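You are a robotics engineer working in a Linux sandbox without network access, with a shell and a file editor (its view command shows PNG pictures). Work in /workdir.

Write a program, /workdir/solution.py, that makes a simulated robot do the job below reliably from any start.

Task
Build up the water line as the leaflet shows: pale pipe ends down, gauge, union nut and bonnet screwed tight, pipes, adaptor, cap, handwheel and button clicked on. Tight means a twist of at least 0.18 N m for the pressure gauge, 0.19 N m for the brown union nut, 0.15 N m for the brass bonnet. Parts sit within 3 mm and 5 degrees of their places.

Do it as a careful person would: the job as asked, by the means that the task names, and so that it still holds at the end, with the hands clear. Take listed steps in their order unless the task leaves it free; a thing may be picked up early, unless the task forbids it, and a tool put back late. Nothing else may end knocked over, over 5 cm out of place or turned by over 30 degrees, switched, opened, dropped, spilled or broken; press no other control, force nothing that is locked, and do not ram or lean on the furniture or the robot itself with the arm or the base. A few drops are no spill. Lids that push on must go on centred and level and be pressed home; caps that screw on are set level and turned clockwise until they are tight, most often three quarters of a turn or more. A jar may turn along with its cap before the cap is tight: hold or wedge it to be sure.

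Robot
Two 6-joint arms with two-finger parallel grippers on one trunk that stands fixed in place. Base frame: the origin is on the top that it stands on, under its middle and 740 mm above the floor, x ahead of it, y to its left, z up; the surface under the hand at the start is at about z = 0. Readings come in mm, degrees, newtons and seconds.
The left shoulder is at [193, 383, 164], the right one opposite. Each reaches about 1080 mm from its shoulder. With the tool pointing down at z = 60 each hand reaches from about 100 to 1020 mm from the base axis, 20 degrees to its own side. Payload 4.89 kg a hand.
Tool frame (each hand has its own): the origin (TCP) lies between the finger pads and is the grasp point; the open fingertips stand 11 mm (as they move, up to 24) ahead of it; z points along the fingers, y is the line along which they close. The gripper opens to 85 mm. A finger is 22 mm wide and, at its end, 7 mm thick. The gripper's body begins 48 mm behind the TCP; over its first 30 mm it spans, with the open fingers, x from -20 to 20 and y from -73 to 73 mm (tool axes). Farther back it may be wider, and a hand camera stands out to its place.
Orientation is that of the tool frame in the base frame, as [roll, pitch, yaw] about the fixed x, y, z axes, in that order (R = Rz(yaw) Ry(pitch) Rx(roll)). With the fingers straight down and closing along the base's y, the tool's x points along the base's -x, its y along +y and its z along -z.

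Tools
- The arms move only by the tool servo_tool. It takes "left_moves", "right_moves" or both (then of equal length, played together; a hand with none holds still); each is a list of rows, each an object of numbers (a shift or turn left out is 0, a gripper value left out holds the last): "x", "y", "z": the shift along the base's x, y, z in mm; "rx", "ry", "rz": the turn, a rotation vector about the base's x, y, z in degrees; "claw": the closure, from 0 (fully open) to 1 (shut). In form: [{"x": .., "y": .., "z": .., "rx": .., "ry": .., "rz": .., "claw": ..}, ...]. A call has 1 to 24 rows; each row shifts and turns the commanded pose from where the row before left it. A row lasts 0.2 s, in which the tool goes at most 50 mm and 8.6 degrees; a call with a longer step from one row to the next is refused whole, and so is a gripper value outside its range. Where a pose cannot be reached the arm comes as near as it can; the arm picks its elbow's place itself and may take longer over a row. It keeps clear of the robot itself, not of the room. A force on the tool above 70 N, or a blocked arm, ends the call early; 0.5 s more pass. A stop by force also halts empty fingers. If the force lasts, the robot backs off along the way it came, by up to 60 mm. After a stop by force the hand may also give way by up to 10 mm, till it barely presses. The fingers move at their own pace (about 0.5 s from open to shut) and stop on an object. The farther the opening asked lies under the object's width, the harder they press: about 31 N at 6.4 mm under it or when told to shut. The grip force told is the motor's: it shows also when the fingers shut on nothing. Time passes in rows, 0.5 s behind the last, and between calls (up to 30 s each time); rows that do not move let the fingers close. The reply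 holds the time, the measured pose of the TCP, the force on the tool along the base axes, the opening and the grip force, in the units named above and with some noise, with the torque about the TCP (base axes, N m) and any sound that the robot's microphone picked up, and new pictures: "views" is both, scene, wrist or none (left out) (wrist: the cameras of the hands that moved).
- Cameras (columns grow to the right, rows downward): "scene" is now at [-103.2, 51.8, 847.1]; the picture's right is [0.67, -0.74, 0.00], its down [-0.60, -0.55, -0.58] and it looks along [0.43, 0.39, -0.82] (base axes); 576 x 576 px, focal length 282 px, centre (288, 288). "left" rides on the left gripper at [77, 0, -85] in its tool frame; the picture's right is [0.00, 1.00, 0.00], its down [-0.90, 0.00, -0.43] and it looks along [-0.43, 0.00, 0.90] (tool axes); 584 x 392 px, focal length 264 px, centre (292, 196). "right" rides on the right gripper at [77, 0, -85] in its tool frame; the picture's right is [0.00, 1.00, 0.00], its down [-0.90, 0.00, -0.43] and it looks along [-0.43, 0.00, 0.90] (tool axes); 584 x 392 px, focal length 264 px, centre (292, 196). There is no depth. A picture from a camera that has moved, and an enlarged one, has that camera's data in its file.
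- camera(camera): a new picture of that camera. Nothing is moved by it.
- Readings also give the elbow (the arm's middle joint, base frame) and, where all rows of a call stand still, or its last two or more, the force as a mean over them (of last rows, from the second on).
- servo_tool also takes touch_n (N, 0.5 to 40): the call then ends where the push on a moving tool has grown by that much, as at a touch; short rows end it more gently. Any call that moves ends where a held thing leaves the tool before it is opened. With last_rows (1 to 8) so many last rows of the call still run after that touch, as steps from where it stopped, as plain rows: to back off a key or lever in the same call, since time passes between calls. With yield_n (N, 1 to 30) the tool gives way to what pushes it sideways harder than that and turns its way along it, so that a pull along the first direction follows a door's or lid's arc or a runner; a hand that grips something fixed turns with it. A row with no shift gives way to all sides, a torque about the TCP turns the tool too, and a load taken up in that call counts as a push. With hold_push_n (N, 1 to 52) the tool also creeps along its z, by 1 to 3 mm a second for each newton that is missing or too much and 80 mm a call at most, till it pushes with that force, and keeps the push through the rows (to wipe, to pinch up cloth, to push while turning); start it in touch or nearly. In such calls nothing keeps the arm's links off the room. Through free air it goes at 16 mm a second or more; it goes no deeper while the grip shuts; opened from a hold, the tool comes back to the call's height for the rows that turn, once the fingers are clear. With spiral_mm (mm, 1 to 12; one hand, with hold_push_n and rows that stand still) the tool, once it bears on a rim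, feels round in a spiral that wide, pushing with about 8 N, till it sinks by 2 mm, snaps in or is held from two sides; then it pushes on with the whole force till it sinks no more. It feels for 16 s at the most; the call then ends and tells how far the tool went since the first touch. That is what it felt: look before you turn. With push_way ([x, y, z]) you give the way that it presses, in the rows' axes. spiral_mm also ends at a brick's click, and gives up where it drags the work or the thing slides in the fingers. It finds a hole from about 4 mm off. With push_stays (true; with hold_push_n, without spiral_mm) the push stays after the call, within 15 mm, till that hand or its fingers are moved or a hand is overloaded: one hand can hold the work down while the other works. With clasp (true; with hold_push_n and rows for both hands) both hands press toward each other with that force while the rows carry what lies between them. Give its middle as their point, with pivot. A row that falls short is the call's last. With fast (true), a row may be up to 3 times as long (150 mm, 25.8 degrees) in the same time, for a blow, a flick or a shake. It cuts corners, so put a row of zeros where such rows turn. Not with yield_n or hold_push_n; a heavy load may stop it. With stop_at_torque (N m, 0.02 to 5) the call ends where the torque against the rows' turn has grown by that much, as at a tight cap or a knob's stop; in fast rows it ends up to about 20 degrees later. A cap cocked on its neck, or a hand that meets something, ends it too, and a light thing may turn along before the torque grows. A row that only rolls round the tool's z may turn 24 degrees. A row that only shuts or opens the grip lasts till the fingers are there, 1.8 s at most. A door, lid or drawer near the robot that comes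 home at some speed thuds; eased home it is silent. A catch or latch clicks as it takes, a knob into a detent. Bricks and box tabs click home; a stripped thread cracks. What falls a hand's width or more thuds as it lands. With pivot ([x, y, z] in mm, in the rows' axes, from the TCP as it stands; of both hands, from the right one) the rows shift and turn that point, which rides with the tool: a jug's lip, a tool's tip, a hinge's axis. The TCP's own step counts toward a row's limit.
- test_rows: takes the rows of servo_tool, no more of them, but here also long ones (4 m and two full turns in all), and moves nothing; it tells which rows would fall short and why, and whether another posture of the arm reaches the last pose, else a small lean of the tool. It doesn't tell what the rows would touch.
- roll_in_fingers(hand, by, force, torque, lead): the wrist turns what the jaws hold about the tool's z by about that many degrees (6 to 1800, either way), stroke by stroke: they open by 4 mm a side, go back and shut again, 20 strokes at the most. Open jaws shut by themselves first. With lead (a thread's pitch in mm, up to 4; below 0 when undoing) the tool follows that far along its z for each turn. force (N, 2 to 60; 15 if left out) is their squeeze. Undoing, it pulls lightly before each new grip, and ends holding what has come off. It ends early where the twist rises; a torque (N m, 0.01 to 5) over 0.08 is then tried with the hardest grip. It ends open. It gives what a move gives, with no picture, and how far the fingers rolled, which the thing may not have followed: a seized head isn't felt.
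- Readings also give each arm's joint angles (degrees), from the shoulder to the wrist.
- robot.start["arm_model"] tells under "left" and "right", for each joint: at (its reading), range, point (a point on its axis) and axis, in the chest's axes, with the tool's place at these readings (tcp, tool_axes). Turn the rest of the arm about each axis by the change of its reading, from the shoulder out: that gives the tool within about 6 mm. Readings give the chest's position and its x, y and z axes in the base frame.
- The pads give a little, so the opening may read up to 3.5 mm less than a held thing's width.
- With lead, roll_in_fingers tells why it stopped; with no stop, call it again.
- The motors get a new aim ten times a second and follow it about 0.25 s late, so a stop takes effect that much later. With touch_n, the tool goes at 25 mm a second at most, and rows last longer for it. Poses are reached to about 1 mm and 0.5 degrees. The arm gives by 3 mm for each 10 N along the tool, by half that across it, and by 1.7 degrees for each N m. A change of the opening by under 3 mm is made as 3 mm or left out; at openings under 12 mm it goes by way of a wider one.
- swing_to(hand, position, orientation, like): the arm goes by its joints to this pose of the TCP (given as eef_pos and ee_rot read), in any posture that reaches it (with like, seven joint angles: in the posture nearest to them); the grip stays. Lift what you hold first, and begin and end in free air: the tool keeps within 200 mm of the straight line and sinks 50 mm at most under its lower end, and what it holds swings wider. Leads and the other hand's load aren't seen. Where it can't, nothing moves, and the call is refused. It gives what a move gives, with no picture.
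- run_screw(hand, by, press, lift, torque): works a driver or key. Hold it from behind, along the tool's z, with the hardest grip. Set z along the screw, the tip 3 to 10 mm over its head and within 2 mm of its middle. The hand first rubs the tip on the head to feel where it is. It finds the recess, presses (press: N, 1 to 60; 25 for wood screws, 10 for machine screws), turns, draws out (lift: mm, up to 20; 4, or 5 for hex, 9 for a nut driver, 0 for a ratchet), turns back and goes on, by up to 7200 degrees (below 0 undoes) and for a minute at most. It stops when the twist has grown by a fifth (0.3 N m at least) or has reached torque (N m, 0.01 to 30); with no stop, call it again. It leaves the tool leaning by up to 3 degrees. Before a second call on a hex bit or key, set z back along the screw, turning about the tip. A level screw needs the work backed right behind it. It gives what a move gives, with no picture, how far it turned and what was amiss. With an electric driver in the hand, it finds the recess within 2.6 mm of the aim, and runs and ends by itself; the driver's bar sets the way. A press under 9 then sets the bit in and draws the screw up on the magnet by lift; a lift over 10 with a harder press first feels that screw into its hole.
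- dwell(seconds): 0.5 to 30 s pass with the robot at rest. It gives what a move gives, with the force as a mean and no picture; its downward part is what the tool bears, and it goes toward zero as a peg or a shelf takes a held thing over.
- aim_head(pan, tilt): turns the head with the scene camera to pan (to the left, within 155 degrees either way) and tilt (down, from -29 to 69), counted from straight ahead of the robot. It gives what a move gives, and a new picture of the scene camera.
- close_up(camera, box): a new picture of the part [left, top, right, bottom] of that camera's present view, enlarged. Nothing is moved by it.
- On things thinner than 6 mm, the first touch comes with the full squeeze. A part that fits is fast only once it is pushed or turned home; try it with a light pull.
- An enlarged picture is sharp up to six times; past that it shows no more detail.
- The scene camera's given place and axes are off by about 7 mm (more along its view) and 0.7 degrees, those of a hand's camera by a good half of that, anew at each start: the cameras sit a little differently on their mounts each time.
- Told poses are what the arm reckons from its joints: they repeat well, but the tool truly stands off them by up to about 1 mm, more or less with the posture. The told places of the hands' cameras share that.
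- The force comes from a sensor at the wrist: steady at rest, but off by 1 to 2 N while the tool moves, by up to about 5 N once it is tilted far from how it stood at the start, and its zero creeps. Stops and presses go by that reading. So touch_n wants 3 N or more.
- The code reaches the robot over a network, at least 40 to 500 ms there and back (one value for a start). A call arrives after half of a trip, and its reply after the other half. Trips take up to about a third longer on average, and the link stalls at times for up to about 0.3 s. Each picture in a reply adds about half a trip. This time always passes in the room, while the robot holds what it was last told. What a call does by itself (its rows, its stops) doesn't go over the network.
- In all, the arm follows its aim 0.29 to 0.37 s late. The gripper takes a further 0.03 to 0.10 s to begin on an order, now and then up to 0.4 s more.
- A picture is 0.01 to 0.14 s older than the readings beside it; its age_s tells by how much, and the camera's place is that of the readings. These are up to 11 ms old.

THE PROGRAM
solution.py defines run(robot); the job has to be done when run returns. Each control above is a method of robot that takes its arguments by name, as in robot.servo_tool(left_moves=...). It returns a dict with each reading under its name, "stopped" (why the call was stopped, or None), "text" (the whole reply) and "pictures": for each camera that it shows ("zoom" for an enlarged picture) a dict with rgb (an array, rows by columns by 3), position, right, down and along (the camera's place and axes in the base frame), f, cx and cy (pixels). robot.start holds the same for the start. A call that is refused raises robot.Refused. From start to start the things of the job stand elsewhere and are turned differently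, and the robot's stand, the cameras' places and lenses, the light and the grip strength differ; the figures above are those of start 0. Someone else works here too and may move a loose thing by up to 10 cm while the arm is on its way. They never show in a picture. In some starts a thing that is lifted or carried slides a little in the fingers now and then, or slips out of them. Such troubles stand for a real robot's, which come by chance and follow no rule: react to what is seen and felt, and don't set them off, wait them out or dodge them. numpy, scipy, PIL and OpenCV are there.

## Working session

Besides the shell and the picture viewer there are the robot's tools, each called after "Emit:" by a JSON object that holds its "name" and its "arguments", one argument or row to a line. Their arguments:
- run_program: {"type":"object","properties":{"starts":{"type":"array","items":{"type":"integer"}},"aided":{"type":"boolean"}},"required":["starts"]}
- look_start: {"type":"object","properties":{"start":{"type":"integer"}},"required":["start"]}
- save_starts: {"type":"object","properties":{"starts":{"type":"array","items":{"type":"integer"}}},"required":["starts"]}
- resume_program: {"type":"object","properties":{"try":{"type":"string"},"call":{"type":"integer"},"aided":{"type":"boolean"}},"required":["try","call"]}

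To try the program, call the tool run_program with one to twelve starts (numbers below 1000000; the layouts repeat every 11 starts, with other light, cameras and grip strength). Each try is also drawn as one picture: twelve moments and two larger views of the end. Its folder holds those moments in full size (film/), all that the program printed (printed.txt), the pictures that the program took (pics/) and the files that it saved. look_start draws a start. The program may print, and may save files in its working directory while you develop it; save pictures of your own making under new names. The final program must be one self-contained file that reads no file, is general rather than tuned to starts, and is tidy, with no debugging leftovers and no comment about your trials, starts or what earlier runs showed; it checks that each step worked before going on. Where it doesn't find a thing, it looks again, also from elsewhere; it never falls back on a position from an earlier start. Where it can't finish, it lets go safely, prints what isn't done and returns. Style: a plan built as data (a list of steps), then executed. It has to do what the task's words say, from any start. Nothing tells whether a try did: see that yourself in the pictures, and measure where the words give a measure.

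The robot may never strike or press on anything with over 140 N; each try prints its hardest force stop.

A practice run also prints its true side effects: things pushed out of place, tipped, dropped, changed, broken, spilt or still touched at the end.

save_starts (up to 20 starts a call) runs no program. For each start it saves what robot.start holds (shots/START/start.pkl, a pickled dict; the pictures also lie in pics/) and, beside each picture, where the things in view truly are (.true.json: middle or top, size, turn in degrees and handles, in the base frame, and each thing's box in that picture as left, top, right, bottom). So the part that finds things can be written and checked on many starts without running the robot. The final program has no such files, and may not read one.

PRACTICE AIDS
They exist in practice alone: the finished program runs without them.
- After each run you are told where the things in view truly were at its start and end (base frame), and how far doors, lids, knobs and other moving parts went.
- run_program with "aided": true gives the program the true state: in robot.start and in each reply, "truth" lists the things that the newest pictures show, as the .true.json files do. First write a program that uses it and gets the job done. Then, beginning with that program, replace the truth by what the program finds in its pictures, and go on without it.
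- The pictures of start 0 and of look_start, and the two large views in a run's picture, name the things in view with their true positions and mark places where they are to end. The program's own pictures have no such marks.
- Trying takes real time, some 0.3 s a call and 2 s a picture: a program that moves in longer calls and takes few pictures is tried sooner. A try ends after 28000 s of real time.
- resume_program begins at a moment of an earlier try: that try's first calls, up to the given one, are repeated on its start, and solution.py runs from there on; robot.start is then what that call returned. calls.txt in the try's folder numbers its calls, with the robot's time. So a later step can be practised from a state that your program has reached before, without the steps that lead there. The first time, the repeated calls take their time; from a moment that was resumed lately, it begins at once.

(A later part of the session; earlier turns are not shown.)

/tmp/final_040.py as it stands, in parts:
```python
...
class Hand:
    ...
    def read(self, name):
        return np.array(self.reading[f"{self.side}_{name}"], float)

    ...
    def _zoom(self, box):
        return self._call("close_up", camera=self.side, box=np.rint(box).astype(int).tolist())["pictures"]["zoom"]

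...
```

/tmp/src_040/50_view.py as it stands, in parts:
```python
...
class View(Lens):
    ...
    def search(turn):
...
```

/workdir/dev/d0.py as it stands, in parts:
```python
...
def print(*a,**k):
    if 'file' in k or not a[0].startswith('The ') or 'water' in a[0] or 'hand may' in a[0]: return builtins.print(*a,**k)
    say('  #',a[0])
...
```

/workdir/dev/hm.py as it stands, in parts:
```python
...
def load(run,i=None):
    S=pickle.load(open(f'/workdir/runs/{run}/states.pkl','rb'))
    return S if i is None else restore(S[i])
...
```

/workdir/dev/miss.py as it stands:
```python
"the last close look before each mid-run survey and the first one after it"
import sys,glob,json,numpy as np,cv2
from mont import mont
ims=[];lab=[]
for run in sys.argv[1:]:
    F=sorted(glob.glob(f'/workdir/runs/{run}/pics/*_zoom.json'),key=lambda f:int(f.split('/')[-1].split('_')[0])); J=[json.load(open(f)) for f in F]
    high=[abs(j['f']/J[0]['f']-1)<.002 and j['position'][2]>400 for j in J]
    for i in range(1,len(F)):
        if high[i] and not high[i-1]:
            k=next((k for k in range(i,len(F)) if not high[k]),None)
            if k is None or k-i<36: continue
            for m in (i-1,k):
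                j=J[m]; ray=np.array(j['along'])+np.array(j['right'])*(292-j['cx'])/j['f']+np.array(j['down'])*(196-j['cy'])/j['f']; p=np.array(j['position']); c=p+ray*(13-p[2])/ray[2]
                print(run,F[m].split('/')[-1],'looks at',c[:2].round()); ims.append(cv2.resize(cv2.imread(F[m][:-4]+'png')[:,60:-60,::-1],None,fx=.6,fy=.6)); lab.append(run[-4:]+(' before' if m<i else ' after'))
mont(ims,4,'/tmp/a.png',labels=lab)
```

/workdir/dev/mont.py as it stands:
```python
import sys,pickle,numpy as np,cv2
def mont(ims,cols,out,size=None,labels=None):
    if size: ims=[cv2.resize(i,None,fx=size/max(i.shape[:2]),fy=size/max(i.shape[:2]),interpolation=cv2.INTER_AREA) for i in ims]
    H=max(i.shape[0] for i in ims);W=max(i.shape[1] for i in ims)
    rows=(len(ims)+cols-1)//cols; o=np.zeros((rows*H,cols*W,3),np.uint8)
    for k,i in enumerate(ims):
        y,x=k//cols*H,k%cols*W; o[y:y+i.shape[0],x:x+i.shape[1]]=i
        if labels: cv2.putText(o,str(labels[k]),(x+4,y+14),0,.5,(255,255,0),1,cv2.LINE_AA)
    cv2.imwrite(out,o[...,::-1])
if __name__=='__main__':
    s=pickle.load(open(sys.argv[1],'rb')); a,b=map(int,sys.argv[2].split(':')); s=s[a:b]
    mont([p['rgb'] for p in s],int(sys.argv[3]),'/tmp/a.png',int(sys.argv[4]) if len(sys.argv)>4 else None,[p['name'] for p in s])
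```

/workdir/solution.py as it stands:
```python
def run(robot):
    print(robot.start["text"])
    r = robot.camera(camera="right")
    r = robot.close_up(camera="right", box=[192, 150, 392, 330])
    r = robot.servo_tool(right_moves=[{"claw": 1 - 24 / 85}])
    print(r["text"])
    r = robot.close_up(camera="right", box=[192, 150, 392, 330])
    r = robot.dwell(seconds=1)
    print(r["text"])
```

```bash
cd /workdir; cp /tmp/final_040.py solution.py; ls runs/043_start1011/pics | tail -8; cd dev; python - <<'E'
import glob,cv2
from mont import mont
F=sorted(glob.glob('/workdir/runs/043_start1011/pics/*_zoom.png'),key=lambda f:int(f.split('/')[-1].split('_')[0]))[-2:]
mont([cv2.imread(f)[:,:,::-1] for f in F],2,'/tmp/a.png',labels=['open','shut'])
E
cd ..; for r in runs/03[2-9]_*; do [ -f $r/moves.txt ] && { echo $r $(grep -m1 -A12 "STEP black union gasket" $r/log.txt | grep -E "take|TROUBLE" | tr '\n' ' '); grep -E "\] 24\.0 +->" -B1 $r/moves.txt | head -2 | cut -c1-170; }; done
```

```text
153_right.json
153_right.png
154_zoom.json
154_zoom.png
156_zoom.json
156_zoom.png
runs/032_start0 272 take True slant 0 w 25.4 3.6 323 take True slant 30 w 25.0 30.8
131 270.6 l 14 [0.2, 0.4, -64.7, -0.1, 0.2, -0.3]  {'touch_n': 7} -> [148.0, 696.7, 29.3] P  F [-0.2, -0.5, -0.2] M 0.0 w 48.0 0.0  
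132 272.0 l 1 [0, 0, 0, 0, 0, 0] 24.0  -> [148.0, 696.7, 29.4] P  F [-0.7, -0.3, 0.0] M -0.01 w 25.4 3.6  
runs/032_start1 220 take True slant 30 w 25.5 4.0 247 take True slant 0 w 23.9 4.9
125 219.3 r 15 [-27.9, -16.1, -57.0, -0.2, -0.1, 0.1]  {'touch_n': 7} -> [158.8, -315.3, 26.1] P  F [0.3, -0.1, 0.5] M 0.02 w 48.1 0.1  
126 220.5 r 1 [0, 0, 0, 0, 0, 0] 24.0  -> [158.9, -315.4, 26.5] P  F [0.6, -0.3, 0.8] M 0.03 w 25.5 4.0  
runs/032_start5 207 take True slant 0 w 24.0 4.3 250 take True slant 30 w 24.9 40.5
117 205.4 l 15 [0.3, 0.5, -65.2, -0.3, 0.1, 0.2]  {'touch_n': 7} -> [402.3, 501.6, 29.1] P  F [-0.3, -0.1, 0.9] M -0.01 w 48.0 0.0  
118 206.8 l 1 [0, 0, 0, 0, 0, 0] 24.0  -> [402.4, 501.9, 28.1] P  F [-0.4, 0.4, 0.6] M 0.0 w 24.0 4.3  
runs/032_start8 274 take True slant 22 w 25.6 3.3 304 take True slant 0 w 26.0 3.7
138 272.4 r 14 [-21.4, -12.2, -60.1, 0.0, -0.2, 0.0]  {'touch_n': 7} -> [189.4, -309.2, 28.1] P  F [-0.1, -0.4, 0.4] M -0.03 w 48.0 0.0  
139 273.7 r 1 [0, 0, 0, 0, 0, 0] 24.0  -> [189.4, -309.1, 28.4] P  F [-0.3, 0.0, 1.3] M -0.02 w 25.6 3.3  
runs/033_start0 257 take True slant 0 w 25.4 4.4 309 take True slant 30 w 25.0 30.6
129 255.4 l 15 [0.3, 0.8, -65.1, 0.2, -0.1, -0.1]  {'touch_n': 7} -> [147.5, 697.4, 29.4] P  F [-0.2, 0.0, -0.3] M 0.01 w 48.0 0.2  
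130 257.0 l 1 [0, 0, 0, 0, 0, 0] 24.0  -> [147.6, 697.4, 29.8] P  F [0.2, 0.2, 0.7] M 0.01 w 25.4 4.4  
runs/033_start5 258 take True slant 0 w 23.7 4.9 302 take True slant 30 w 24.9 40.8
146 256.0 l 15 [0.3, -0.5, -65.3, 0.1, -0.2, -0.1]  {'touch_n': 7} -> [403.1, 502.5, 29.0] P  F [-0.4, 0.0, 0.4] M -0.01 w 48.0 0.1  
147 257.9 l 1 [0, 0, 0, 0, 0, 0] 24.0  -> [403.1, 502.4, 29.0] P  F [-0.4, -0.2, 1.2] M -0.01 w 23.7 4.9  
runs/033_start8 438 take True slant 30 w 26.0 4.1 467 take True slant 0 w 26.0 2.8
217 436.1 r 15 [-31.6, -8.7, -56.7, 0.1, 0.0, -0.1]  {'touch_n': 7} -> [187.9, -311.3, 26.9] P  F [-1.3, 0.2, -0.1] M 0.06 w 48.0 0.1  
218 437.7 r 1 [0, 0, 0, 0, 0, 0] 24.0  -> [188.0, -311.3, 27.2] P  F [-1.0, -0.1, 0.8] M 0.03 w 26.0 4.1  
runs/034_start13 193 take True slant 0 w 25.1 3.7 237 take True slant 22 w 24.8 35.8
115 191.7 l 15 [0.7, -0.3, -65.1, 0.2, 0.3, -0.0]  {'touch_n': 7} -> [245.6, 203.0, 31.2] P  F [0.2, 0.1, 0.1] M 0.02 w 47.9 0.0  
116 193.0 l 1 [0, 0, 0, 0, 0, 0] 24.0  -> [245.6, 202.8, 30.0] P  F [0.9, 0.1, 0.0] M 0.02 w 25.1 3.7  
runs/034_start14 214 take True slant 0 w 25.7 4.4 261 take True slant 53 w 25.2 31.9
117 212.9 l 15 [-0.5, -0.2, -65.3, -0.1, 0.2, -0.2]  {'touch_n': 7} -> [148.3, 699.7, 29.8] P  F [-0.3, 0.7, 0.3] M 0.01 w 48.0 0.1  
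118 214.1 l 1 [0, 0, 0, 0, 0, 0] 24.0  -> [148.3, 699.8, 30.3] P  F [-0.6, 0.9, 1.3] M 0.0 w 25.7 4.4  
runs/034_start15 247 take True slant 0 w 25.2 3.8 296 take True slant 38 w 24.9 32.7
120 245.2 l 14 [0.2, 0.4, -64.9, 0.1, -0.0, 0.1]  {'touch_n': 7} -> [381.9, 626.6, 30.5] P  F [0.2, 0.4, -0.1] M -0.01 w 48.1 0.1  
121 246.8 l 1 [0, 0, 0, 0, 0, 0] 24.0  -> [381.9, 626.6, 30.8] P  F [0.1, 0.5, 1.0] M 0.0 w 25.2 3.8  
runs/034_start17 276 take True slant 0 w 25.5 3.4 331 take True slant 15 w 25.2 30.7
132 274.6 l 15 [-0.1, -0.6, -65.6, 0.1, -0.1, -0.2]  {'touch_n': 7} -> [445.5, 164.4, 28.8] P  F [-0.4, -0.9, 0.7] M 0.03 w 47.9 0.0  
133 276.0 l 1 [0, 0, 0, 0, 0, 0] 24.0  -> [445.4, 164.4, 28.8] P  F [-0.3, -0.8, 0.8] M 0.02 w 25.5 3.4  
runs/035_start10 241 take True slant 0 w 25.2 3.7 250 TROUBLE Trouble('the held thing left the tool') call 149 ['fit', 'bring', 'follow', 'servo'] 275 take True slant 0 w 25.2 3.7
142 239.9 r 14 [-0.7, -0.4, -64.9, 0.0, 0.1, 0.4]  {'touch_n': 7} -> [209.6, -166.8, 29.9] P  F [-1.4, 0.3, -0.9] M -0.02 w 47.9 0.0  
143 241.2 r 1 [0, 0, 0, 0, 0, 0] 24.0  -> [209.7, -166.8, 30.3] P  F [-1.0, -0.4, 0.4] M 0.0 w 25.2 3.7  
runs/035_start2 324 take True slant 0 w 25.5 4.2 332 TROUBLE Trouble('the held thing left the tool') call 195 ['fit', 'bring', 'follow', 'servo']
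188 322.4 l 14 [0.2, -0.2, -64.4, 0.1, -0.1, -0.2]  {'touch_n': 7} -> [248.0, 203.6, 30.0] P  F [-0.1, -0.4, 0.5] M 0.01 w 48.1 0.0  
189 323.5 l 1 [0, 0, 0, 0, 0, 0] 24.0  -> [248.0, 203.6, 30.0] P  F [0.3, -0.3, 0.4] M 0.0 w 25.5 4.2  
runs/035_start7 249 take True slant 30 w 25.7 4.1 273 take True slant 0 w 24.0 5.0 277 TROUBLE Trouble('the held thing left the tool') call 154 ['fit', 'bring', 'carry', 'lift', 'settle', 'follow', 'servo']
137 247.3 l 15 [-23.4, -22.8, -56.4, -0.1, -0.1, 0.2]  {'touch_n': 7} -> [222.4, 503.7, 26.0] P  F [-1.9, -1.0, 1.7] M 0.03 w 48.0 0.1  
138 248.7 l 1 [0, 0, 0, 0, 0, 0] 24.0  -> [222.6, 503.7, 26.4] P  F [-1.4, -1.7, 3.6] M 0.02 w 25.7 4.1  
runs/035_start9 315 take True slant 0 w 25.2 3.4 327 TROUBLE Trouble('the held thing left the tool') call 155 ['fit', 'bring', 'follow', 'servo'] 358 take True slant 1 w 25.6 2.9
148 313.8 l 14 [0.0, 0.6, -64.4, 0.1, 0.1, -0.0]  {'touch_n': 7} -> [369.3, 626.6, 29.9] P  F [-0.9, 0.1, -0.3] M 0.02 w 48.0 0.1  
149 315.3 l 1 [0, 0, 0, 0, 0, 0] 24.0  -> [369.3, 626.6, 29.9] P  F [-0.6, 0.4, -0.5] M 0.02 w 25.2 3.4  
runs/036_start24 208 take True slant 0 w 25.2 3.8
119 207.4 l 15 [1.1, -0.8, -65.3, 0.0, 0.0, -0.3]  {'touch_n': 7} -> [247.4, 200.2, 29.5] P  F [-0.3, -0.5, 0.2] M 0.01 w 48.0 0.0  
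120 208.5 l 1 [0, 0, 0, 0, 0, 0] 24.0  -> [247.3, 200.2, 29.6] P  F [-0.2, -0.4, 0.5] M 0.01 w 25.2 3.8  
runs/036_start28 234 take True slant 0 w 25.5 4.1
133 232.8 l 14 [0.5, -0.0, -64.1, 0.2, 0.0, 0.2]  {'touch_n': 7} -> [446.3, 162.1, 31.0] P  F [0.3, 0.5, 0.1] M 0.03 w 48.0 0.1  
134 234.0 l 1 [0, 0, 0, 0, 0, 0] 24.0  -> [446.3, 162.1, 31.3] P  F [0.0, 0.4, 1.2] M 0.02 w 25.5 4.1  
runs/036_start30 361 take True slant 22 w 25.2 4.3 394 take True slant 0 w 25.2 3.9
156 359.8 r 14 [-16.8, -18.0, -60.1, 0.2, 0.1, -0.2]  {'touch_n': 7} -> [186.5, -310.5, 26.3] P  F [0.9, -0.3, -0.4] M -0.04 w 48.1 0.0  
157 361.3 r 1 [0, 0, 0, 0, 0, 0] 24.0  -> [186.7, -310.4, 26.5] P  F [2.0, 0.5, 1.1] M -0.07 w 25.2 4.3  
runs/036_start32 232 take True slant 0 w 25.2 4.3 238 TROUBLE Trouble('stopped in row 4 (right hand): the held thing left the tool; the commanded pose is now the measured o call 131 ['fit', 'bring', 'carry', 'go', 'travel', 'follow', 'servo']
127 230.8 r 15 [-0.3, 0.8, -65.2, 0.1, -0.1, 0.2]  {'touch_n': 7} -> [210.4, -166.5, 29.7] P  F [0.2, 0.2, -0.5] M 0.0 w 48.1 0.0  
128 232.2 r 1 [0, 0, 0, 0, 0, 0] 24.0  -> [210.4, -166.5, 29.7] P  F [0.2, 0.4, -0.4] M 0.01 w 25.2 4.3  
runs/037_start33 294 take True slant 0 w 25.2 3.7 306 TROUBLE Trouble('the move the held thing left the tool') call 158 ['logged', 'fit', 'bring', 'follow', 'servo']
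151 293.2 l 14 [0.1, 0.2, -65.0, -0.0, -0.0, -0.0]  {'touch_n': 7} -> [148.6, 697.5, 27.9] P  F [0.3, 0.3, 0.3] M -0.02 w 48.0 0.1  
152 294.5 l 1 [0, 0, 0, 0, 0, 0] 24.0  -> [148.6, 697.5, 27.8] P  F [0.4, 0.0, -0.2] M 0.0 w 25.2 3.7  
runs/037_start34 472 take True slant 30 w 25.2 3.7 497 take True slant 1 w 25.2 3.9
266 470.7 r 15 [-23.4, -22.7, -56.5, 0.3, -0.2, -0.1]  {'touch_n': 7} -> [154.8, -315.0, 26.8] P  F [1.6, 0.0, -1.5] M -0.1 w 48.0 0.1  
267 471.9 r 1 [0, 0, 0, 0, 0, 0] 24.0  -> [154.8, -315.0, 27.0] P  F [1.6, 0.2, -1.2] M -0.1 w 25.2 3.7  
runs/037_start39 239 take True slant 0 w 25.3 3.5 242 TROUBLE Trouble('the move the held thing left the tool') call 140 ['logged', 'fit', 'bring', 'carry', 'lift', 'settle', 'follow', 'servo']
137 237.8 l 14 [1.2, 0.5, -64.9, 0.2, 0.0, -0.2]  {'touch_n': 7} -> [446.1, 162.1, 30.6] P  F [-0.4, 0.0, 0.2] M 0.04 w 48.0 0.1  
138 238.9 l 1 [0, 0, 0, 0, 0, 0] 24.0  -> [446.1, 162.1, 30.8] P  F [-0.7, 0.4, 0.8] M 0.04 w 25.3 3.5  
runs/037_start41 324 take True slant 23 w 23.7 6.7 351 take True slant 0 w 22.3 5.9
173 322.4 r 14 [-16.6, -17.9, -59.4, 0.0, -0.1, -0.2]  {'touch_n': 7} -> [186.0, -310.2, 26.0] P  F [-0.9, -0.5, -1.4] M 0.05 w 48.1 0.1  
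174 323.6 r 1 [0, 0, 0, 0, 0, 0] 24.0  -> [186.8, -310.5, 26.2] P  F [-2.0, 0.6, 2.1] M 0.05 w 23.7 6.7  
runs/038_start42 625 take True slant 45 w 25.2 3.8 644 TROUBLE Trouble('the held thing left the tool') call 316 ['logged', 'fit', 'bring', 'fetch']
306 624.0 l 15 [33.0, -32.8, -46.4, -0.1, 0.2, -0.1]  {'touch_n': 7} -> [362.8, 635.0, 24.5] P  F [-1.8, -0.8, -2.3] M 0.23 w 47.9 0.0  
307 625.2 l 1 [0, 0, 0, 0, 0, 0] 24.0  -> [362.6, 635.0, 24.8] P  F [-1.6, -0.9, -2.5] M 0.23 w 25.2 3.8  
runs/038_start44
runs/038_start45 380 take True slant 30 w 25.2 3.9
206 379.1 r 15 [-31.8, -9.0, -56.4, 0.1, -0.1, 0.2]  {'touch_n': 7} -> [153.2, -318.1, 26.0] P  F [0.1, 0.4, -0.2] M 0.02 w 47.9 0.1  
207 380.2 r 1 [0, 0, 0, 0, 0, 0] 24.0  -> [153.4, -318.2, 26.3] P  F [-0.2, 0.0, 1.1] M 0.03 w 25.2 3.9  
runs/038_start47 403 take True slant 0 w 25.7 3.7 409 TROUBLE Trouble('the move the held thing left the tool') call 224 ['logged', 'fit', 'bring', 'carry', 'go', 'travel', 'follow', 'servo']
220 401.3 l 15 [-0.4, -0.2, -65.3, 0.1, 0.1, 0.1]  {'touch_n': 7} -> [149.4, 699.7, 29.6] P  F [-0.5, -0.5, 0.4] M 0.01 w 48.0 0.1  
221 402.7 l 1 [0, 0, 0, 0, 0, 0] 24.0  -> [149.4, 699.7, 29.6] P  F [-0.4, -0.8, 0.6] M 0.0 w 25.7 3.7  
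runs/039_start50 199 TROUBLE Trouble('the fingers missed the black union gasket') call 121 ['logged', 'fit', 'bring', 'fetch', 'take'] 309 take True slant 0 w 25.5 3.5
120 197.6 l 15 [0.4, -0.6, -65.3, 0.3, 0.1, 0.1]  {'touch_n': 7} -> [446.1, 163.1, 29.2] P  F [-0.1, 0.0, 0.9] M 0.01 w 47.9 0.1  
121 198.7 l 1 [0, 0, 0, 0, 0, 0] 24.0  -> [446.1, 163.1, 29.1] P  F [-0.1, -0.1, 0.6] M 0.01 w 23.9 0.0  
runs/039_start53 280 take True slant 0 w 24.0 4.3
136 278.6 l 15 [0.6, 0.1, -65.4, 0.2, 0.1, 0.3]  {'touch_n': 7} -> [369.7, 627.3, 29.4] P  F [-0.6, -0.8, -0.3] M 0.0 w 48.0 0.1  
137 279.9 l 1 [0, 0, 0, 0, 0, 0] 24.0  -> [369.8, 627.1, 30.3] P  F [-1.6, 0.1, 1.2] M 0.0 w 24.0 4.3  
runs/039_start55 249 take True slant 0 w 25.3 3.9
133 247.4 l 15 [0.0, 0.3, -65.1, 0.2, 0.1, -0.2]  {'touch_n': 7} -> [148.4, 696.4, 29.7] P  F [-0.8, -0.6, 1.3] M -0.02 w 48.0 0.2  
134 248.7 l 1 [0, 0, 0, 0, 0, 0] 24.0  -> [148.4, 696.5, 30.2] P  F [-0.9, 0.0, 2.7] M -0.01 w 25.3 3.9  
runs/039_start58 197 take True slant 0 w 25.2 4.0
119 196.2 l 14 [0.5, 0.1, -64.6, 0.1, -0.1, 0.1]  {'touch_n': 7} -> [148.0, 701.7, 28.5] P  F [0.5, -0.1, -0.4] M 0.0 w 48.0 0.0  
120 197.4 l 1 [0, 0, 0, 0, 0, 0] 24.0  -> [148.0, 701.7, 28.5] P  F [0.7, -0.3, 0.0] M 0.0 w 25.2 4.0  
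```

View /tmp/a.png

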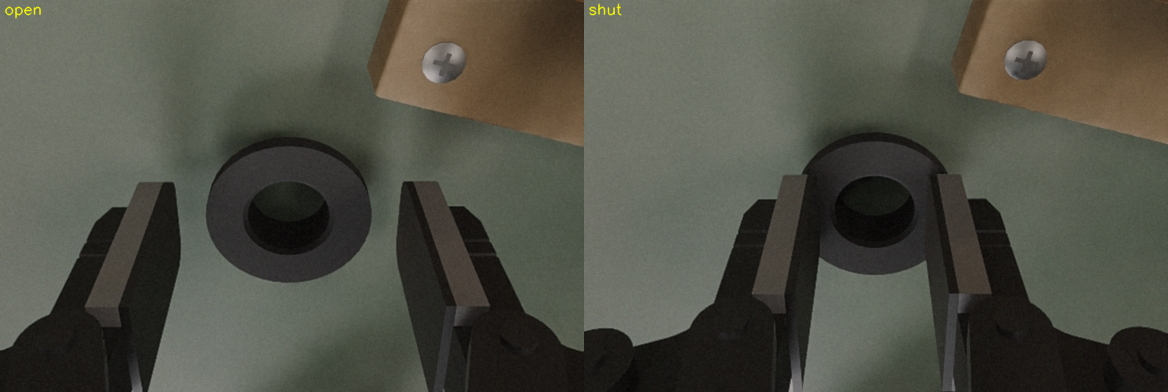

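```bash
cd /workdir; cp /tmp/final_040.py dev/final_040.py; python - <<'E'
import glob,pickle,numpy as np,re
for r in sorted(glob.glob('runs/03[2-9]_*')):
    try: S=pickle.load(open(r+'/states.pkl','rb'))
    except Exception: continue
    if not S: continue
    L=open(r+'/moves.txt').read().split('\n')
    i=next((i for i,l in enumerate(L) if re.search(r'\] 24\.0 +->',l)),None)
    z=re.search(r'-> \[(.*?)\]',L[i-1]).group(1).split(',')[2] if i else ''
    print(r,S[0]['side'],'level %.2f'%S[0]['level'],'mount',S[0]['mount'][:3,3].round(1),'gasket z',z)
E
cat src/50_view.py
```

```text
runs/032_start0 left level -0.51 mount [ 0.9 -3.9  0.6] gasket z  29.3
runs/032_start1 right level -0.14 mount [-1.  1. -2.] gasket z  26.1
runs/032_start5 left level -0.45 mount [-3.   2.4  1.5] gasket z  29.1
runs/032_start8 right level 0.40 mount [ 3.8  0.4 -2.5] gasket z  28.1
runs/033_start0 left level -1.04 mount [ 0.9 -4.4  0.9] gasket z  29.4
runs/033_start5 left level -0.43 mount [-3.   2.4  1.5] gasket z  29.0
runs/033_start8 right level 0.39 mount [ 3.8  0.3 -2.7] gasket z  26.9
runs/034_start13 left level 1.38 mount [0.7 2.1 2.9] gasket z  31.2
runs/034_start14 left level 0.68 mount [4.4 0.3 6.2] gasket z  29.8
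runs/034_start15 left level 0.36 mount [-0.6  2.9 -1. ] gasket z  30.5
runs/034_start17 left level -0.17 mount [ 4.1 -0.7  0.8] gasket z  28.8
runs/035_start10 right level 0.27 mount [-4.3  1.6  1.1] gasket z  29.9
runs/035_start2 left level 0.28 mount [-1.9 -5.2 -8. ] gasket z  30.0
runs/035_start7 left level 0.03 mount [-1.8  2.1  6.5] gasket z  26.0
runs/035_start9 left level 0.17 mount [ 2.9 -1.1  2.1] gasket z  29.9
runs/036_start24 left level 0.31 mount [0.1 0.8 9.3] gasket z  29.5
runs/036_start28 left level 0.73 mount [ 1.4 -1.5  1.5] gasket z  31.0
runs/036_start30 right level -0.08 mount [-1.8 -1.8  6.8] gasket z  26.3
runs/036_start32 right level 0.20 mount [ 1.2 -2.5 11.9] gasket z  29.7
runs/037_start33 left level -1.86 mount [-1.6 -1.5 -4.7] gasket z  27.9
runs/037_start34 right level 0.26 mount [ 0.2 -1.  -4.6] gasket z  26.8
runs/037_start39 left level 0.89 mount [-0.8 -1.4  2. ] gasket z  30.6
runs/037_start41 right level -0.09 mount [-1.6 -4.5 16.6] gasket z  26.0
runs/038_start42 left level 0.85 mount [ 2.4  0.5 -8. ] gasket z  24.5
runs/038_start45 right level 0.12 mount [-2.  -1.6  1.9] gasket z  26.0
runs/038_start47 left level 0.24 mount [-0.6  1.1 -1.5] gasket z  29.6
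runs/039_start50 left level 0.11 mount [ 3.1 -0.2  8. ] gasket z  29.2
runs/039_start53 left level 0.37 mount [-0.4 -1.3  7.4] gasket z  29.4
runs/039_start55 left level 0.58 mount [-0.2  2.  -0.4] gasket z  29.7
runs/039_start58 left level -0.98 mount [-6.5  3.1 -1.1] gasket z  28.5
# ---------------------------------------------------------------- pictures

def behind_fingers(tool, opening, eye, points):
    """Which points the fingers and their links hide from the eye, or nearly."""
    half, tip = opening / 2, fingertips(opening)
    eye, points = apply(invert(tool), eye), apply(invert(tool), points)
    hidden = np.zeros(len(points), bool)
    for box in ([(-12, half - 1, tip - 45), (12, half + 14, tip + 1)],
                [(-21, half - 6, -90), (21, half + 36, tip - 38)], [(-24, -1, -90), (24, 45, -46)]):
        for side in (1, -1):
            with np.errstate(divide="ignore", invalid="ignore"):
                cuts = (np.array(box)[:, None] * [1, side, 1] - eye) / (points - eye)
            enter, leave = cuts.min(0).max(1), cuts.max(0).min(1)
            hidden |= (enter < leave) & (enter < 1)
    return hidden


class Lens:
    """A hand camera's pose and optics, with the fingers that stand in front of it."""

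    def __init__(self, frame, focal, centre, size, tool, opening):
        self.frame, self.focal, self.centre, self.size = frame, focal, centre, size
        self.tool, self.opening = tool, opening

    @property
    def eye(self):
        return self.frame[:3, 3]

    def project(self, points):
        local = (points - self.eye) @ self.frame[:3, :3]
        return self.centre + self.focal * local[..., :2] / np.maximum(local[..., 2:], 1)

    def rays(self, pixels):
        return unit(np.c_[(pixels - self.centre) / self.focal, np.ones(len(pixels))]) @ self.frame[:3, :3].T

    def scale(self, points):
        """Pixels to the millimetre at these points."""
        return self.focal / np.maximum((points - self.eye) @ self.frame[:3, 2], 1)

    def within(self, pixels):
        return ((pixels > 2) & (pixels < self.size - 3)).all(-1)

    def sees(self, points):
        return self.within(self.project(points)) & ~behind_fingers(self.tool, self.opening, self.eye, points)


class View(Lens):
    """A picture of a hand camera."""

    def __init__(self, picture, mount, tool, opening):
        axes = Rotation.from_matrix(np.column_stack([picture["right"], picture["down"], picture["along"]]))
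        self.told = pose(picture["position"], axes.as_rotvec(degrees=True))
        self.rgb, self.widened, self.fits = picture["rgb"], {}, None
        centre = np.array([picture["cx"], picture["cy"]]) - 0.5
        super().__init__(self.told @ mount, picture["f"], centre, np.array(self.rgb.shape[1::-1]), tool, opening)

    @cached_property
    def smooth(self):
        return cv2.GaussianBlur(self.rgb.astype(np.float32), (0, 0), 0.9)

    @property
    def colours(self):
        red, green, blue = np.moveaxis(np.log(self.smooth + 4), -1, 0)
        return np.stack([red - green, blue - green, (red + green + blue) / 3], -1)

    def find_tone(self, points):
        """The middling hue at these points."""
        return np.median(self.sample(self.colours, self.project(points[self.sees(points)])[:, None])[:, 0, :2], 0)

    def paint(self, tone):
        """Works out how well each pixel fits each material (0 to 255), given the bench's hue."""
        colours = self.colours
        off = norm(colours[::3, ::3, :2] - tone)
        colours -= np.median(colours[::3, ::3][off <= max(0.05, np.percentile(off, 5))], 0)
        chances = np.zeros((len(MATERIALS), *colours.shape[:2]), np.float32)
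        for name, mean, spread in COLOURS:
            offset, layer = (colours - np.float32(mean)) / np.float32(spread), chances[MATERIALS.index(name)]
            squares = np.einsum("ijk,ijk->ij", offset, offset)
            np.maximum(layer, float(np.prod(spread)) ** -0.5 / (1 + squares / 5) ** 2, out=layer)
        rays = self.rays(lattice(*[np.arange(0, side, 4) for side in self.size[::-1]])[:, ::-1])
        free = np.uint8(self.sees(self.eye + 300 * rays) & (rays[:, 2] < -0.3)).reshape(-1, self.size[0] // 4)
        free[-1] = free[:, -1] = 0
        self.fits = np.uint8(255.5 * cv2.resize(free, self.size.tolist()) * chances / np.maximum(chances.max(0), 3))

    def pick(self, layers, layer, pixels):
        """Values from 0 to 1 out of a stack of byte images."""
        column, row = (np.clip(pixels[..., k] + 0.5, 0, int(self.size[k]) - 1).astype(np.int32) for k in (0, 1))
        return layers.ravel().take((layer * self.size[1] + row) * self.size[0] + column) / np.float32(255)

    def likeness(self, shape, frames, tolerance):
        """How well colours and edges agree with a shape on the bench, in each of these poses (0 to 1)."""
        areas, materials, edges, directions = shape.look(frames, self.eye, self.project)
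        fits = self.pick(self.fits, np.maximum(materials, 0), areas)
        spilt = np.max([self.pick(self.fits, material, areas) for material in shape.main], 0) * (1 - fits)
        clear = self.edge_at(edges, directions, tolerance * self.focal / self.eye[2]).mean(1)
        return np.mean(fits, 1, where=materials > 0) * (1 - np.mean(spilt, 1, where=materials == 0)) * clear

    def project_plane(self, image, height):
        """An image of this view as it falls on the bench's cells at some height."""
        optics = np.array([[self.focal, 0, self.centre[0]], [0, self.focal, self.centre[1]], [0, 0, 1]])
        corner = np.r_[Bench.ORIGIN + Bench.CELL / 2, height] - self.eye
        cells = np.column_stack([[0, Bench.CELL, 0], [Bench.CELL, 0, 0], corner])
        return cv2.warpPerspective(image, optics @ self.frame[:3, :3].T @ cells, Bench.SIZE[::-1],
                                   flags=cv2.WARP_INVERSE_MAP | cv2.INTER_NEAREST)

    @cached_property
    def relief(self):
        """For each of eight directions, how clearly an edge runs across it at each pixel (0 to 1)."""
        dx, dy = (cv2.Sobel(self.smooth, cv2.CV_32F, *order) / 8 for order in ((1, 0), (0, 1)))
        slopes = np.stack([norm(dx * float(np.cos(a)) + dy * float(np.sin(a))) for a in np.arange(8) * np.pi / 8])
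        steepest = slopes.max(0)
        return np.uint8((slopes > 0.9 * steepest) * (255 * steepest ** 2 / (steepest ** 2 + 12)))

    def edge_at(self, pixels, directions, reach):
        """How clearly an edge runs in these directions, within some pixels of these."""
        size = 2 * int(reach) + 1
        if size not in self.widened:
            self.widened = dict(list(self.widened.items())[-1:])
            self.widened[size] = np.stack([cv2.dilate(layer, np.ones((size, size))) for layer in self.relief])
        layer = np.rint(np.arctan2(-directions[..., 0], directions[..., 1]) * 8 / np.pi).astype(int) % 8
        return self.pick(self.widened[size], layer, pixels)

    def merit(self, points, directions, shifts, tolerance):
        """How well these edges lie on the picture's edges, within a tolerance, after each of the shifts."""
        ways = self.project(points + directions) - self.project(points)
        clear = self.edge_at(self.project(points + shifts[:, None]), ways, tolerance * self.scale(points.mean(0)))
        return np.average(clear, 1, norm(directions))

    @staticmethod
    def sample(image, pixels):
        pixels = pixels.astype(np.float32)
        return cv2.remap(image, pixels[..., 0], pixels[..., 1], cv2.INTER_LINEAR, borderMode=cv2.BORDER_REPLICATE)

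    def across(self, points, directions):
        """Where edges should lie in the picture, and their normals there."""
        pixels = self.project(points)
        way = unit(self.project(points + 0.05 * directions) - pixels)
        return pixels, np.c_[way[:, 1], -way[:, 0]]

    def match(self, points, directions, distance):
        """The strongest nearby edge for each model point: its pixel, its normal and a weight (0 for none)."""
        pixels, normals = self.across(points, directions)
        reach = max(2, int(distance * self.scale(points.mean(0)) + 0.5))
        line = pixels[:, None] + np.arange(-reach - 2, reach + 3)[:, None] * normals[:, None]
        beside = 1.5 * np.c_[-normals[:, 1], normals[:, 0]][:, None]
        colours = sum(self.sample(self.smooth, line + side * beside) for side in (-1, 0, 1)) / 3
        contrast = norm(colours[:, 2:] - colours[:, :-2]) / 2
        steps, middle = np.arange(-reach, reach + 1), contrast[:, 1:-1]
        peaks = middle * (middle >= contrast[:, :-2]) * (middle >= contrast[:, 2:]) * np.exp(-(steps / reach) ** 2)
        best = peaks.argmax(1)
        before, peak, after = (contrast[np.arange(len(points)), best + k] for k in range(3))
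        offset = steps[best] + np.clip(0.5 * (before - after) / np.minimum(before - 2 * peak + after, -1e-6), -1, 1)
        found = pixels + offset[:, None] * normals
        return found, normals, norm(directions) * (peaks.max(1) > 1.2) * self.within(found) * peak / (peak + 4)

    def misfit(self, points, found, normals, weights):
        """Weighted distances, in mm at the points, between model points and their matched edges."""
        return dot(self.project(points) - found, normals) * weights / self.scale(points)


def visible_edges(model, frame, view, others=()):
    """The model's edges, in its own frame, that neither the fingers nor the other (shape, pose) pairs hide."""
    points, directions = model.edges(apply(invert(frame), view.eye))
    seen = view.sees(apply(frame, points))
    for shape, other in others:
        seen &= ~shape.hides(apply(invert(other), view.eye), apply(invert(other) @ frame, points))
    return points[seen], directions[seen]


def steps(reach, step):
    """A lattice about zero, out to the reach along each axis."""
    return lattice(*[np.arange(-int(far / step), int(far / step) + 1) * step for far in reach])


def locate(model, views, guess, spread, reach, axes=np.eye(4), others=(), tolerance=0.5):
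    """Lays a model's edges on those in the views; gives its pose and the share of its edges that were found.

    The model is shifted along the axes and turned about its middle: spread tells how far each of these six
    values may well lie from the guess (0: not at all), and reach how far they are searched.
    """
    spread, pivot = np.array(spread, float), pose(apply(guess, model.middle) - axes[:3, 3]) @ axes
    free, nominal = spread > 0, invert(pivot) @ guess

    def place(values):
        return pivot @ pose(values[:3], values[3:]) @ nominal

    def oddness(values):
        return 0.012 * np.log1p((values[..., free] / spread[free]) ** 2).sum(-1)

    def search(turn):
        frame, shifts = place(np.r_[0, 0, 0, turn]), steps(reach[:3], 1.7 * tolerance)
        values = np.c_[shifts, np.tile(turn, (len(shifts), 1))]
        merits = -oddness(values)
        for view in views:
            edges = placed(frame, [half[::2] for half in visible_edges(model, frame, view, others)])
            if len(edges[0]) >= 6:
                merits += view.merit(*edges, shifts @ axes[:3, :3].T, tolerance) / len(views)
        return merits.max(), values[merits.argmax()]

    def refine(values):
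        for distance in (2.6 * tolerance, 2 * tolerance, 0.7, 0.6):
            frame = place(values)
            seen = [(view, visible_edges(model, frame, view, others)) for view in views]
            seen = [(view, edges, view.match(*placed(frame, edges), distance))
                    for view, edges in seen if len(edges[0]) >= 12]
            if not seen:
                return values, 0.0

            def misfits(tried):
                values[free] = tried
                moved = place(values)
                return np.concatenate([view.misfit(apply(moved, edges[0]), *match) for view, edges, match in seen])

            def residuals(tried):
                misfit = misfits(tried)
                softened = misfit / (1 + (3 * misfit / distance) ** 2) ** 0.25
                return np.r_[25 * softened * np.sqrt(len(seen) / len(misfit)), tried / spread[free]]

            left = misfits(least_squares(residuals, values[free], x_scale=spread[free], max_nfev=10).x)
        found = np.abs(left) < 0.4 * np.concatenate([match[2] for _, _, match in seen])
        return values, np.average(found, weights=np.concatenate([norm(edges[1]) for _, edges, _ in seen]))

    turns = steps(reach[3:], np.degrees(2.5 * tolerance / model.reach))
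    starts = sorted(map(search, turns), key=lambda start: -start[0])[:3]
    values, support = max((refine(values) for _, values in starts), key=lambda end: end[1] - oddness(end[0]))
    return place(values), float(support)
```

```bash
cd /workdir; python - <<'E'
import glob,pickle,numpy as np,re
tip=lambda o:np.sqrt(57**2-(o/2-4.5)**2)-31.5
for r in sorted(glob.glob('runs/03[2-9]_*')):
    try: S=pickle.load(open(r+'/states.pkl','rb'))
    except Exception: continue
    if not S: continue
    out=[]
    for l in open(r+'/moves.txt'):
        m=re.search(r"\{'touch_n': (\d+)\} -> \[(.*?)\] P \[(.*?)\] F \[(.*?)\] M \S+ w (\S+) (\S+) STOP",l)
        if m:
            z=float(m.group(2).split(',')[2]); P=np.array(m.group(3).split(),float); F=float(m.group(4).split(',')[2]); w=float(m.group(5)); g=float(m.group(6))
            if abs(P[0])<3 and abs(P[1])<3 and 60<P[2]<70 and g<8 and 21<w<27: out.append('felt %.1f F %.1f P %.1f'%(z-tip(w)-70.2,F,P[2]))
    log=open(r+'/log.txt').read()
    print(r[5:],S[0]['side'][0],'level %.2f'%S[0]['level'],out,re.findall(r'gasket sits within (\S+)',log))
E
sed -n '/def offers/,$p' src/62_chart.py | head -120; grep -n "def doubted" -A6 src/62_chart.py
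```

```text
032_start0 l level -0.51 ['felt -0.9 F 0.1 P 65.5', 'felt -0.9 F 0.5 P 65.5'] []
032_start1 r level -0.14 ['felt -1.3 F 0.8 P 64.9', 'felt -1.3 F 1.0 P 64.9'] []
032_start5 l level -0.45 ['felt -0.6 F 1.2 P 67.5', 'felt -0.6 F 1.8 P 67.5'] []
032_start8 r level 0.40 ['felt -1.8 F 1.0 P 62.9'] []
033_start0 l level -1.04 ['felt -0.7 F 0.2 P 65.0', 'felt -0.8 F 0.3 P 64.9'] []
033_start5 l level -0.43 ['felt -0.8 F 1.0 P 65.7', 'felt -0.8 F 1.2 P 65.7'] []
033_start8 r level 0.39 ['felt -1.7 F 0.8 P 64.0'] []
034_start13 l level 1.38 ['felt -1.6 F 0.9 P 64.0'] []
034_start14 l level 0.68 ['felt -1.1 F 0.2 P 62.1'] []
034_start15 l level 0.36 ['felt -0.9 F 0.1 P 64.3'] []
034_start17 l level -0.17 ['felt -0.8 F 0.5 P 66.7', 'felt -0.9 F 0.9 P 66.6'] []
035_start10 r level 0.27 ['felt -0.9 F -0.1 P 63.5'] []
035_start2 l level 0.28 ['felt -0.9 F 1.0 P 65.3', 'felt -0.9 F 0.9 P 65.3'] []
035_start7 l level 0.03 ['felt -1.3 F 1.4 P 65.7', 'felt -1.3 F 2.1 P 65.7'] []
035_start9 l level 0.17 ['felt -1.0 F -0.1 P 63.2'] []
036_start24 l level 0.31 ['felt -1.3 F 0.4 P 64.0'] []
036_start28 l level 0.73 ['felt -0.6 F 0.6 P 64.1'] []
036_start30 r level -0.08 ['felt -1.2 F 0.3 P 64.9', 'felt -1.2 F 0.9 P 64.9'] []
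036_start32 r level 0.20 ['felt -1.4 F -0.6 P 63.3'] []
037_start33 l level -1.86 ['felt -1.1 F 0.7 P 66.1', 'felt -1.1 F 0.8 P 66.1'] ['0.7']
037_start34 r level 0.26 [] ['0.7']
037_start39 l level 0.89 ['felt -1.5 F 0.9 P 63.6'] ['0.8']
037_start41 r level -0.09 ['felt -1.3 F 0.9 P 63.3'] ['0.6']
038_start42 l level 0.85 ['felt -1.2 F 0.8 P 62.3'] ['0.9']
038_start45 r level 0.12 ['felt -1.3 F 0.9 P 63.4'] ['0.9']
038_start47 l level 0.24 ['felt -0.8 F 1.2 P 65.9'] ['1.1']
039_start50 l level 0.11 ['felt -0.7 F 0.6 P 64.5', 'felt -0.8 F 0.9 P 64.4'] ['0.9']
039_start53 l level 0.37 ['felt -0.9 F 0.9 P 64.4', 'felt -0.9 F 1.0 P 64.4'] ['0.5']
039_start55 l level 0.58 ['felt -0.8 F 1.3 P 63.4'] ['0.7']
039_start58 l level -0.98 ['felt -0.8 F 0.4 P 66.3', 'felt -0.9 F 0.7 P 66.2'] ['1.0']
    def offers(self, part, doubts):
        """The likely poses of a part on the bench and on the board, as (rating, part, pose)."""
        ledges = self.bench.on_board(self.bench.cells) & ~self.bench.on_board(self.bench.cells, (RUN[0] - BOARD[0], 1))
        for cells, ground, count, trust in ((self.loose, 0, 5, 1.0), (ledges, BOARD[2], 2, 0.75)):
            for rating, frame in likely_rests(self.rate, part.shape, self.spots(part.shape, cells, ground), count):
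                if self.bench.on_board(apply(frame, part.shape.middle)[:2], 5) == bool(ground):
                    yield rating * trust * 0.6 ** doubted(part, frame, doubts), part, frame


def assign(offers):
    """Gives each part the best of its offers, and no two the same place."""
    chosen = {}
    for rating, part, frame in sorted(offers, key=lambda offer: -offer[0]):
        taken = any(overlap(part, frame, other, place) for _, other, place in chosen.values())
        if rating > 0.2 and part not in chosen and not taken:
            chosen[part] = rating, part, frame
    return list(chosen.values())


61:def doubted(part, frame, doubts):
62-    """How often a part was sought in this place in vain."""
63-    return sum(part is other and overlap(part, frame, other, place) for other, place in doubts)
64-
65-
66-class Chart:
67-    """Reads from views of the bench where the parts rest and how tall all else is."""
```

```bash
cd /workdir/dev; python miss.py 042_start1010 042_start1012; cd ..; grep -n "level" src/*.py | wc -l; grep -n "level" src/*.py | cut -c1-170; grep -ln "level" dev/*.py
```

```text
042_start1010 233_zoom.json looks at [279. 313.]
042_start1010 312_zoom.json looks at [271. 327.]
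042_start1010 422_zoom.json looks at [425. 464.]
042_start1010 496_zoom.json looks at [279. 201.]
042_start1010 513_zoom.json looks at [337.  89.]
042_start1010 584_zoom.json looks at [394. 219.]
042_start1010 649_zoom.json looks at [231. 631.]
042_start1010 717_zoom.json looks at [213. 713.]
042_start1012 532_zoom.json looks at [290. 737.]
042_start1012 599_zoom.json looks at [349. 394.]
042_start1012 627_zoom.json looks at [368.  89.]
042_start1012 695_zoom.json looks at [333.  58.]
042_start1012 931_zoom.json looks at [523. 608.]
042_start1012 996_zoom.json looks at [601. 581.]
24
src/20_shape.py:158:        """The pose on a level surface through the origin, with the middle over it and the axis leaning toward x."""
src/20_shape.py:171:        """For each whole degree of lean, the lean to which the shape falls when it is let go on a level surface."""
src/60_plan.py:13:        self.level = 0.0
src/60_plan.py:37:        return np.c_[places, self.level + BOARD[2] * self.on_board(places)]
src/60_plan.py:57:        ports = [(*self.port(port)[:2, 3], *((self.level + port.finished, 27) if finished else (port.RIM, port.outer)))
src/60_plan.py:60:                 for part, frame in self.places.items() if frame[2, 3] > self.level + 50 and lean(frame) < 20]
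src/60_plan.py:72:            np.maximum.at(heights, self.index(points), np.rint(points[:, 2] - self.level).astype(np.int16))
src/60_plan.py:108:        return self.grown[(steps, *self.bench.index(points))] + self.bench.level
src/62_chart.py:74:        self.solid = [np.all([view.project_plane(mask, bench.level + level) == 0 for view, mask in zip(views, bare)], 0)
src/62_chart.py:75:                      for level in self.LEVELS]
src/62_chart.py:107:        height = self.bench.level + ground + 12
src/75_scout.py:167:            bench.level = bench.manifold[2, 3]
src/75_scout.py:174:            return np.concatenate(misfits + [values[:3] / 5, 2 * values[3:6], [bench.level]])
src/75_scout.py:230:        if middle[2] > bench.level + 52:
src/80_carry.py:127:        shifts = [[*spot, self.bench.level - lowest, heading]
src/80_carry.py:135:            lowest = self.bench.level + 50
src/80_carry.py:137:            hand.follow([along(self.bench.level - lowest - 10) @ start], 3, touch_n=3)
src/80_carry.py:146:        room = sum(planner.top(spots, radius) < self.bench.level + 3 for radius in (40, 50, 60, 72))
src/80_carry.py:151:            tools = sites([[*spot, self.bench.level, heading] for heading in range(0, 360, 30)]) @ grip.frame
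src/80_carry.py:161:        rows = [[*spot, self.bench.level, heading] for spot in spots for heading in range(0, 360, 30)]
src/85_fit.py:20:        return self.porter.frame[2, 3] - self.bench.level
src/85_fit.py:76:        hand, porter, level = self.hand, self.porter, self.bench.level
src/85_fit.py:79:        top = guide.shape.height + (self.bench.places[guide][2, 3] - level if guide in PARTS else 0)
src/85_fit.py:128:        foot = pose((*places[step.part][:2, 3], self.bench.level + step.meets))
dev/d0.py
dev/drop.py
dev/dry.py
dev/final_040.py
dev/g3.py
dev/lay.py
dev/lib.py
dev/m2.py
dev/m8.py
dev/st.py
dev/v6.py
dev/v8.py
dev/v9.py
dev/x0.py
```

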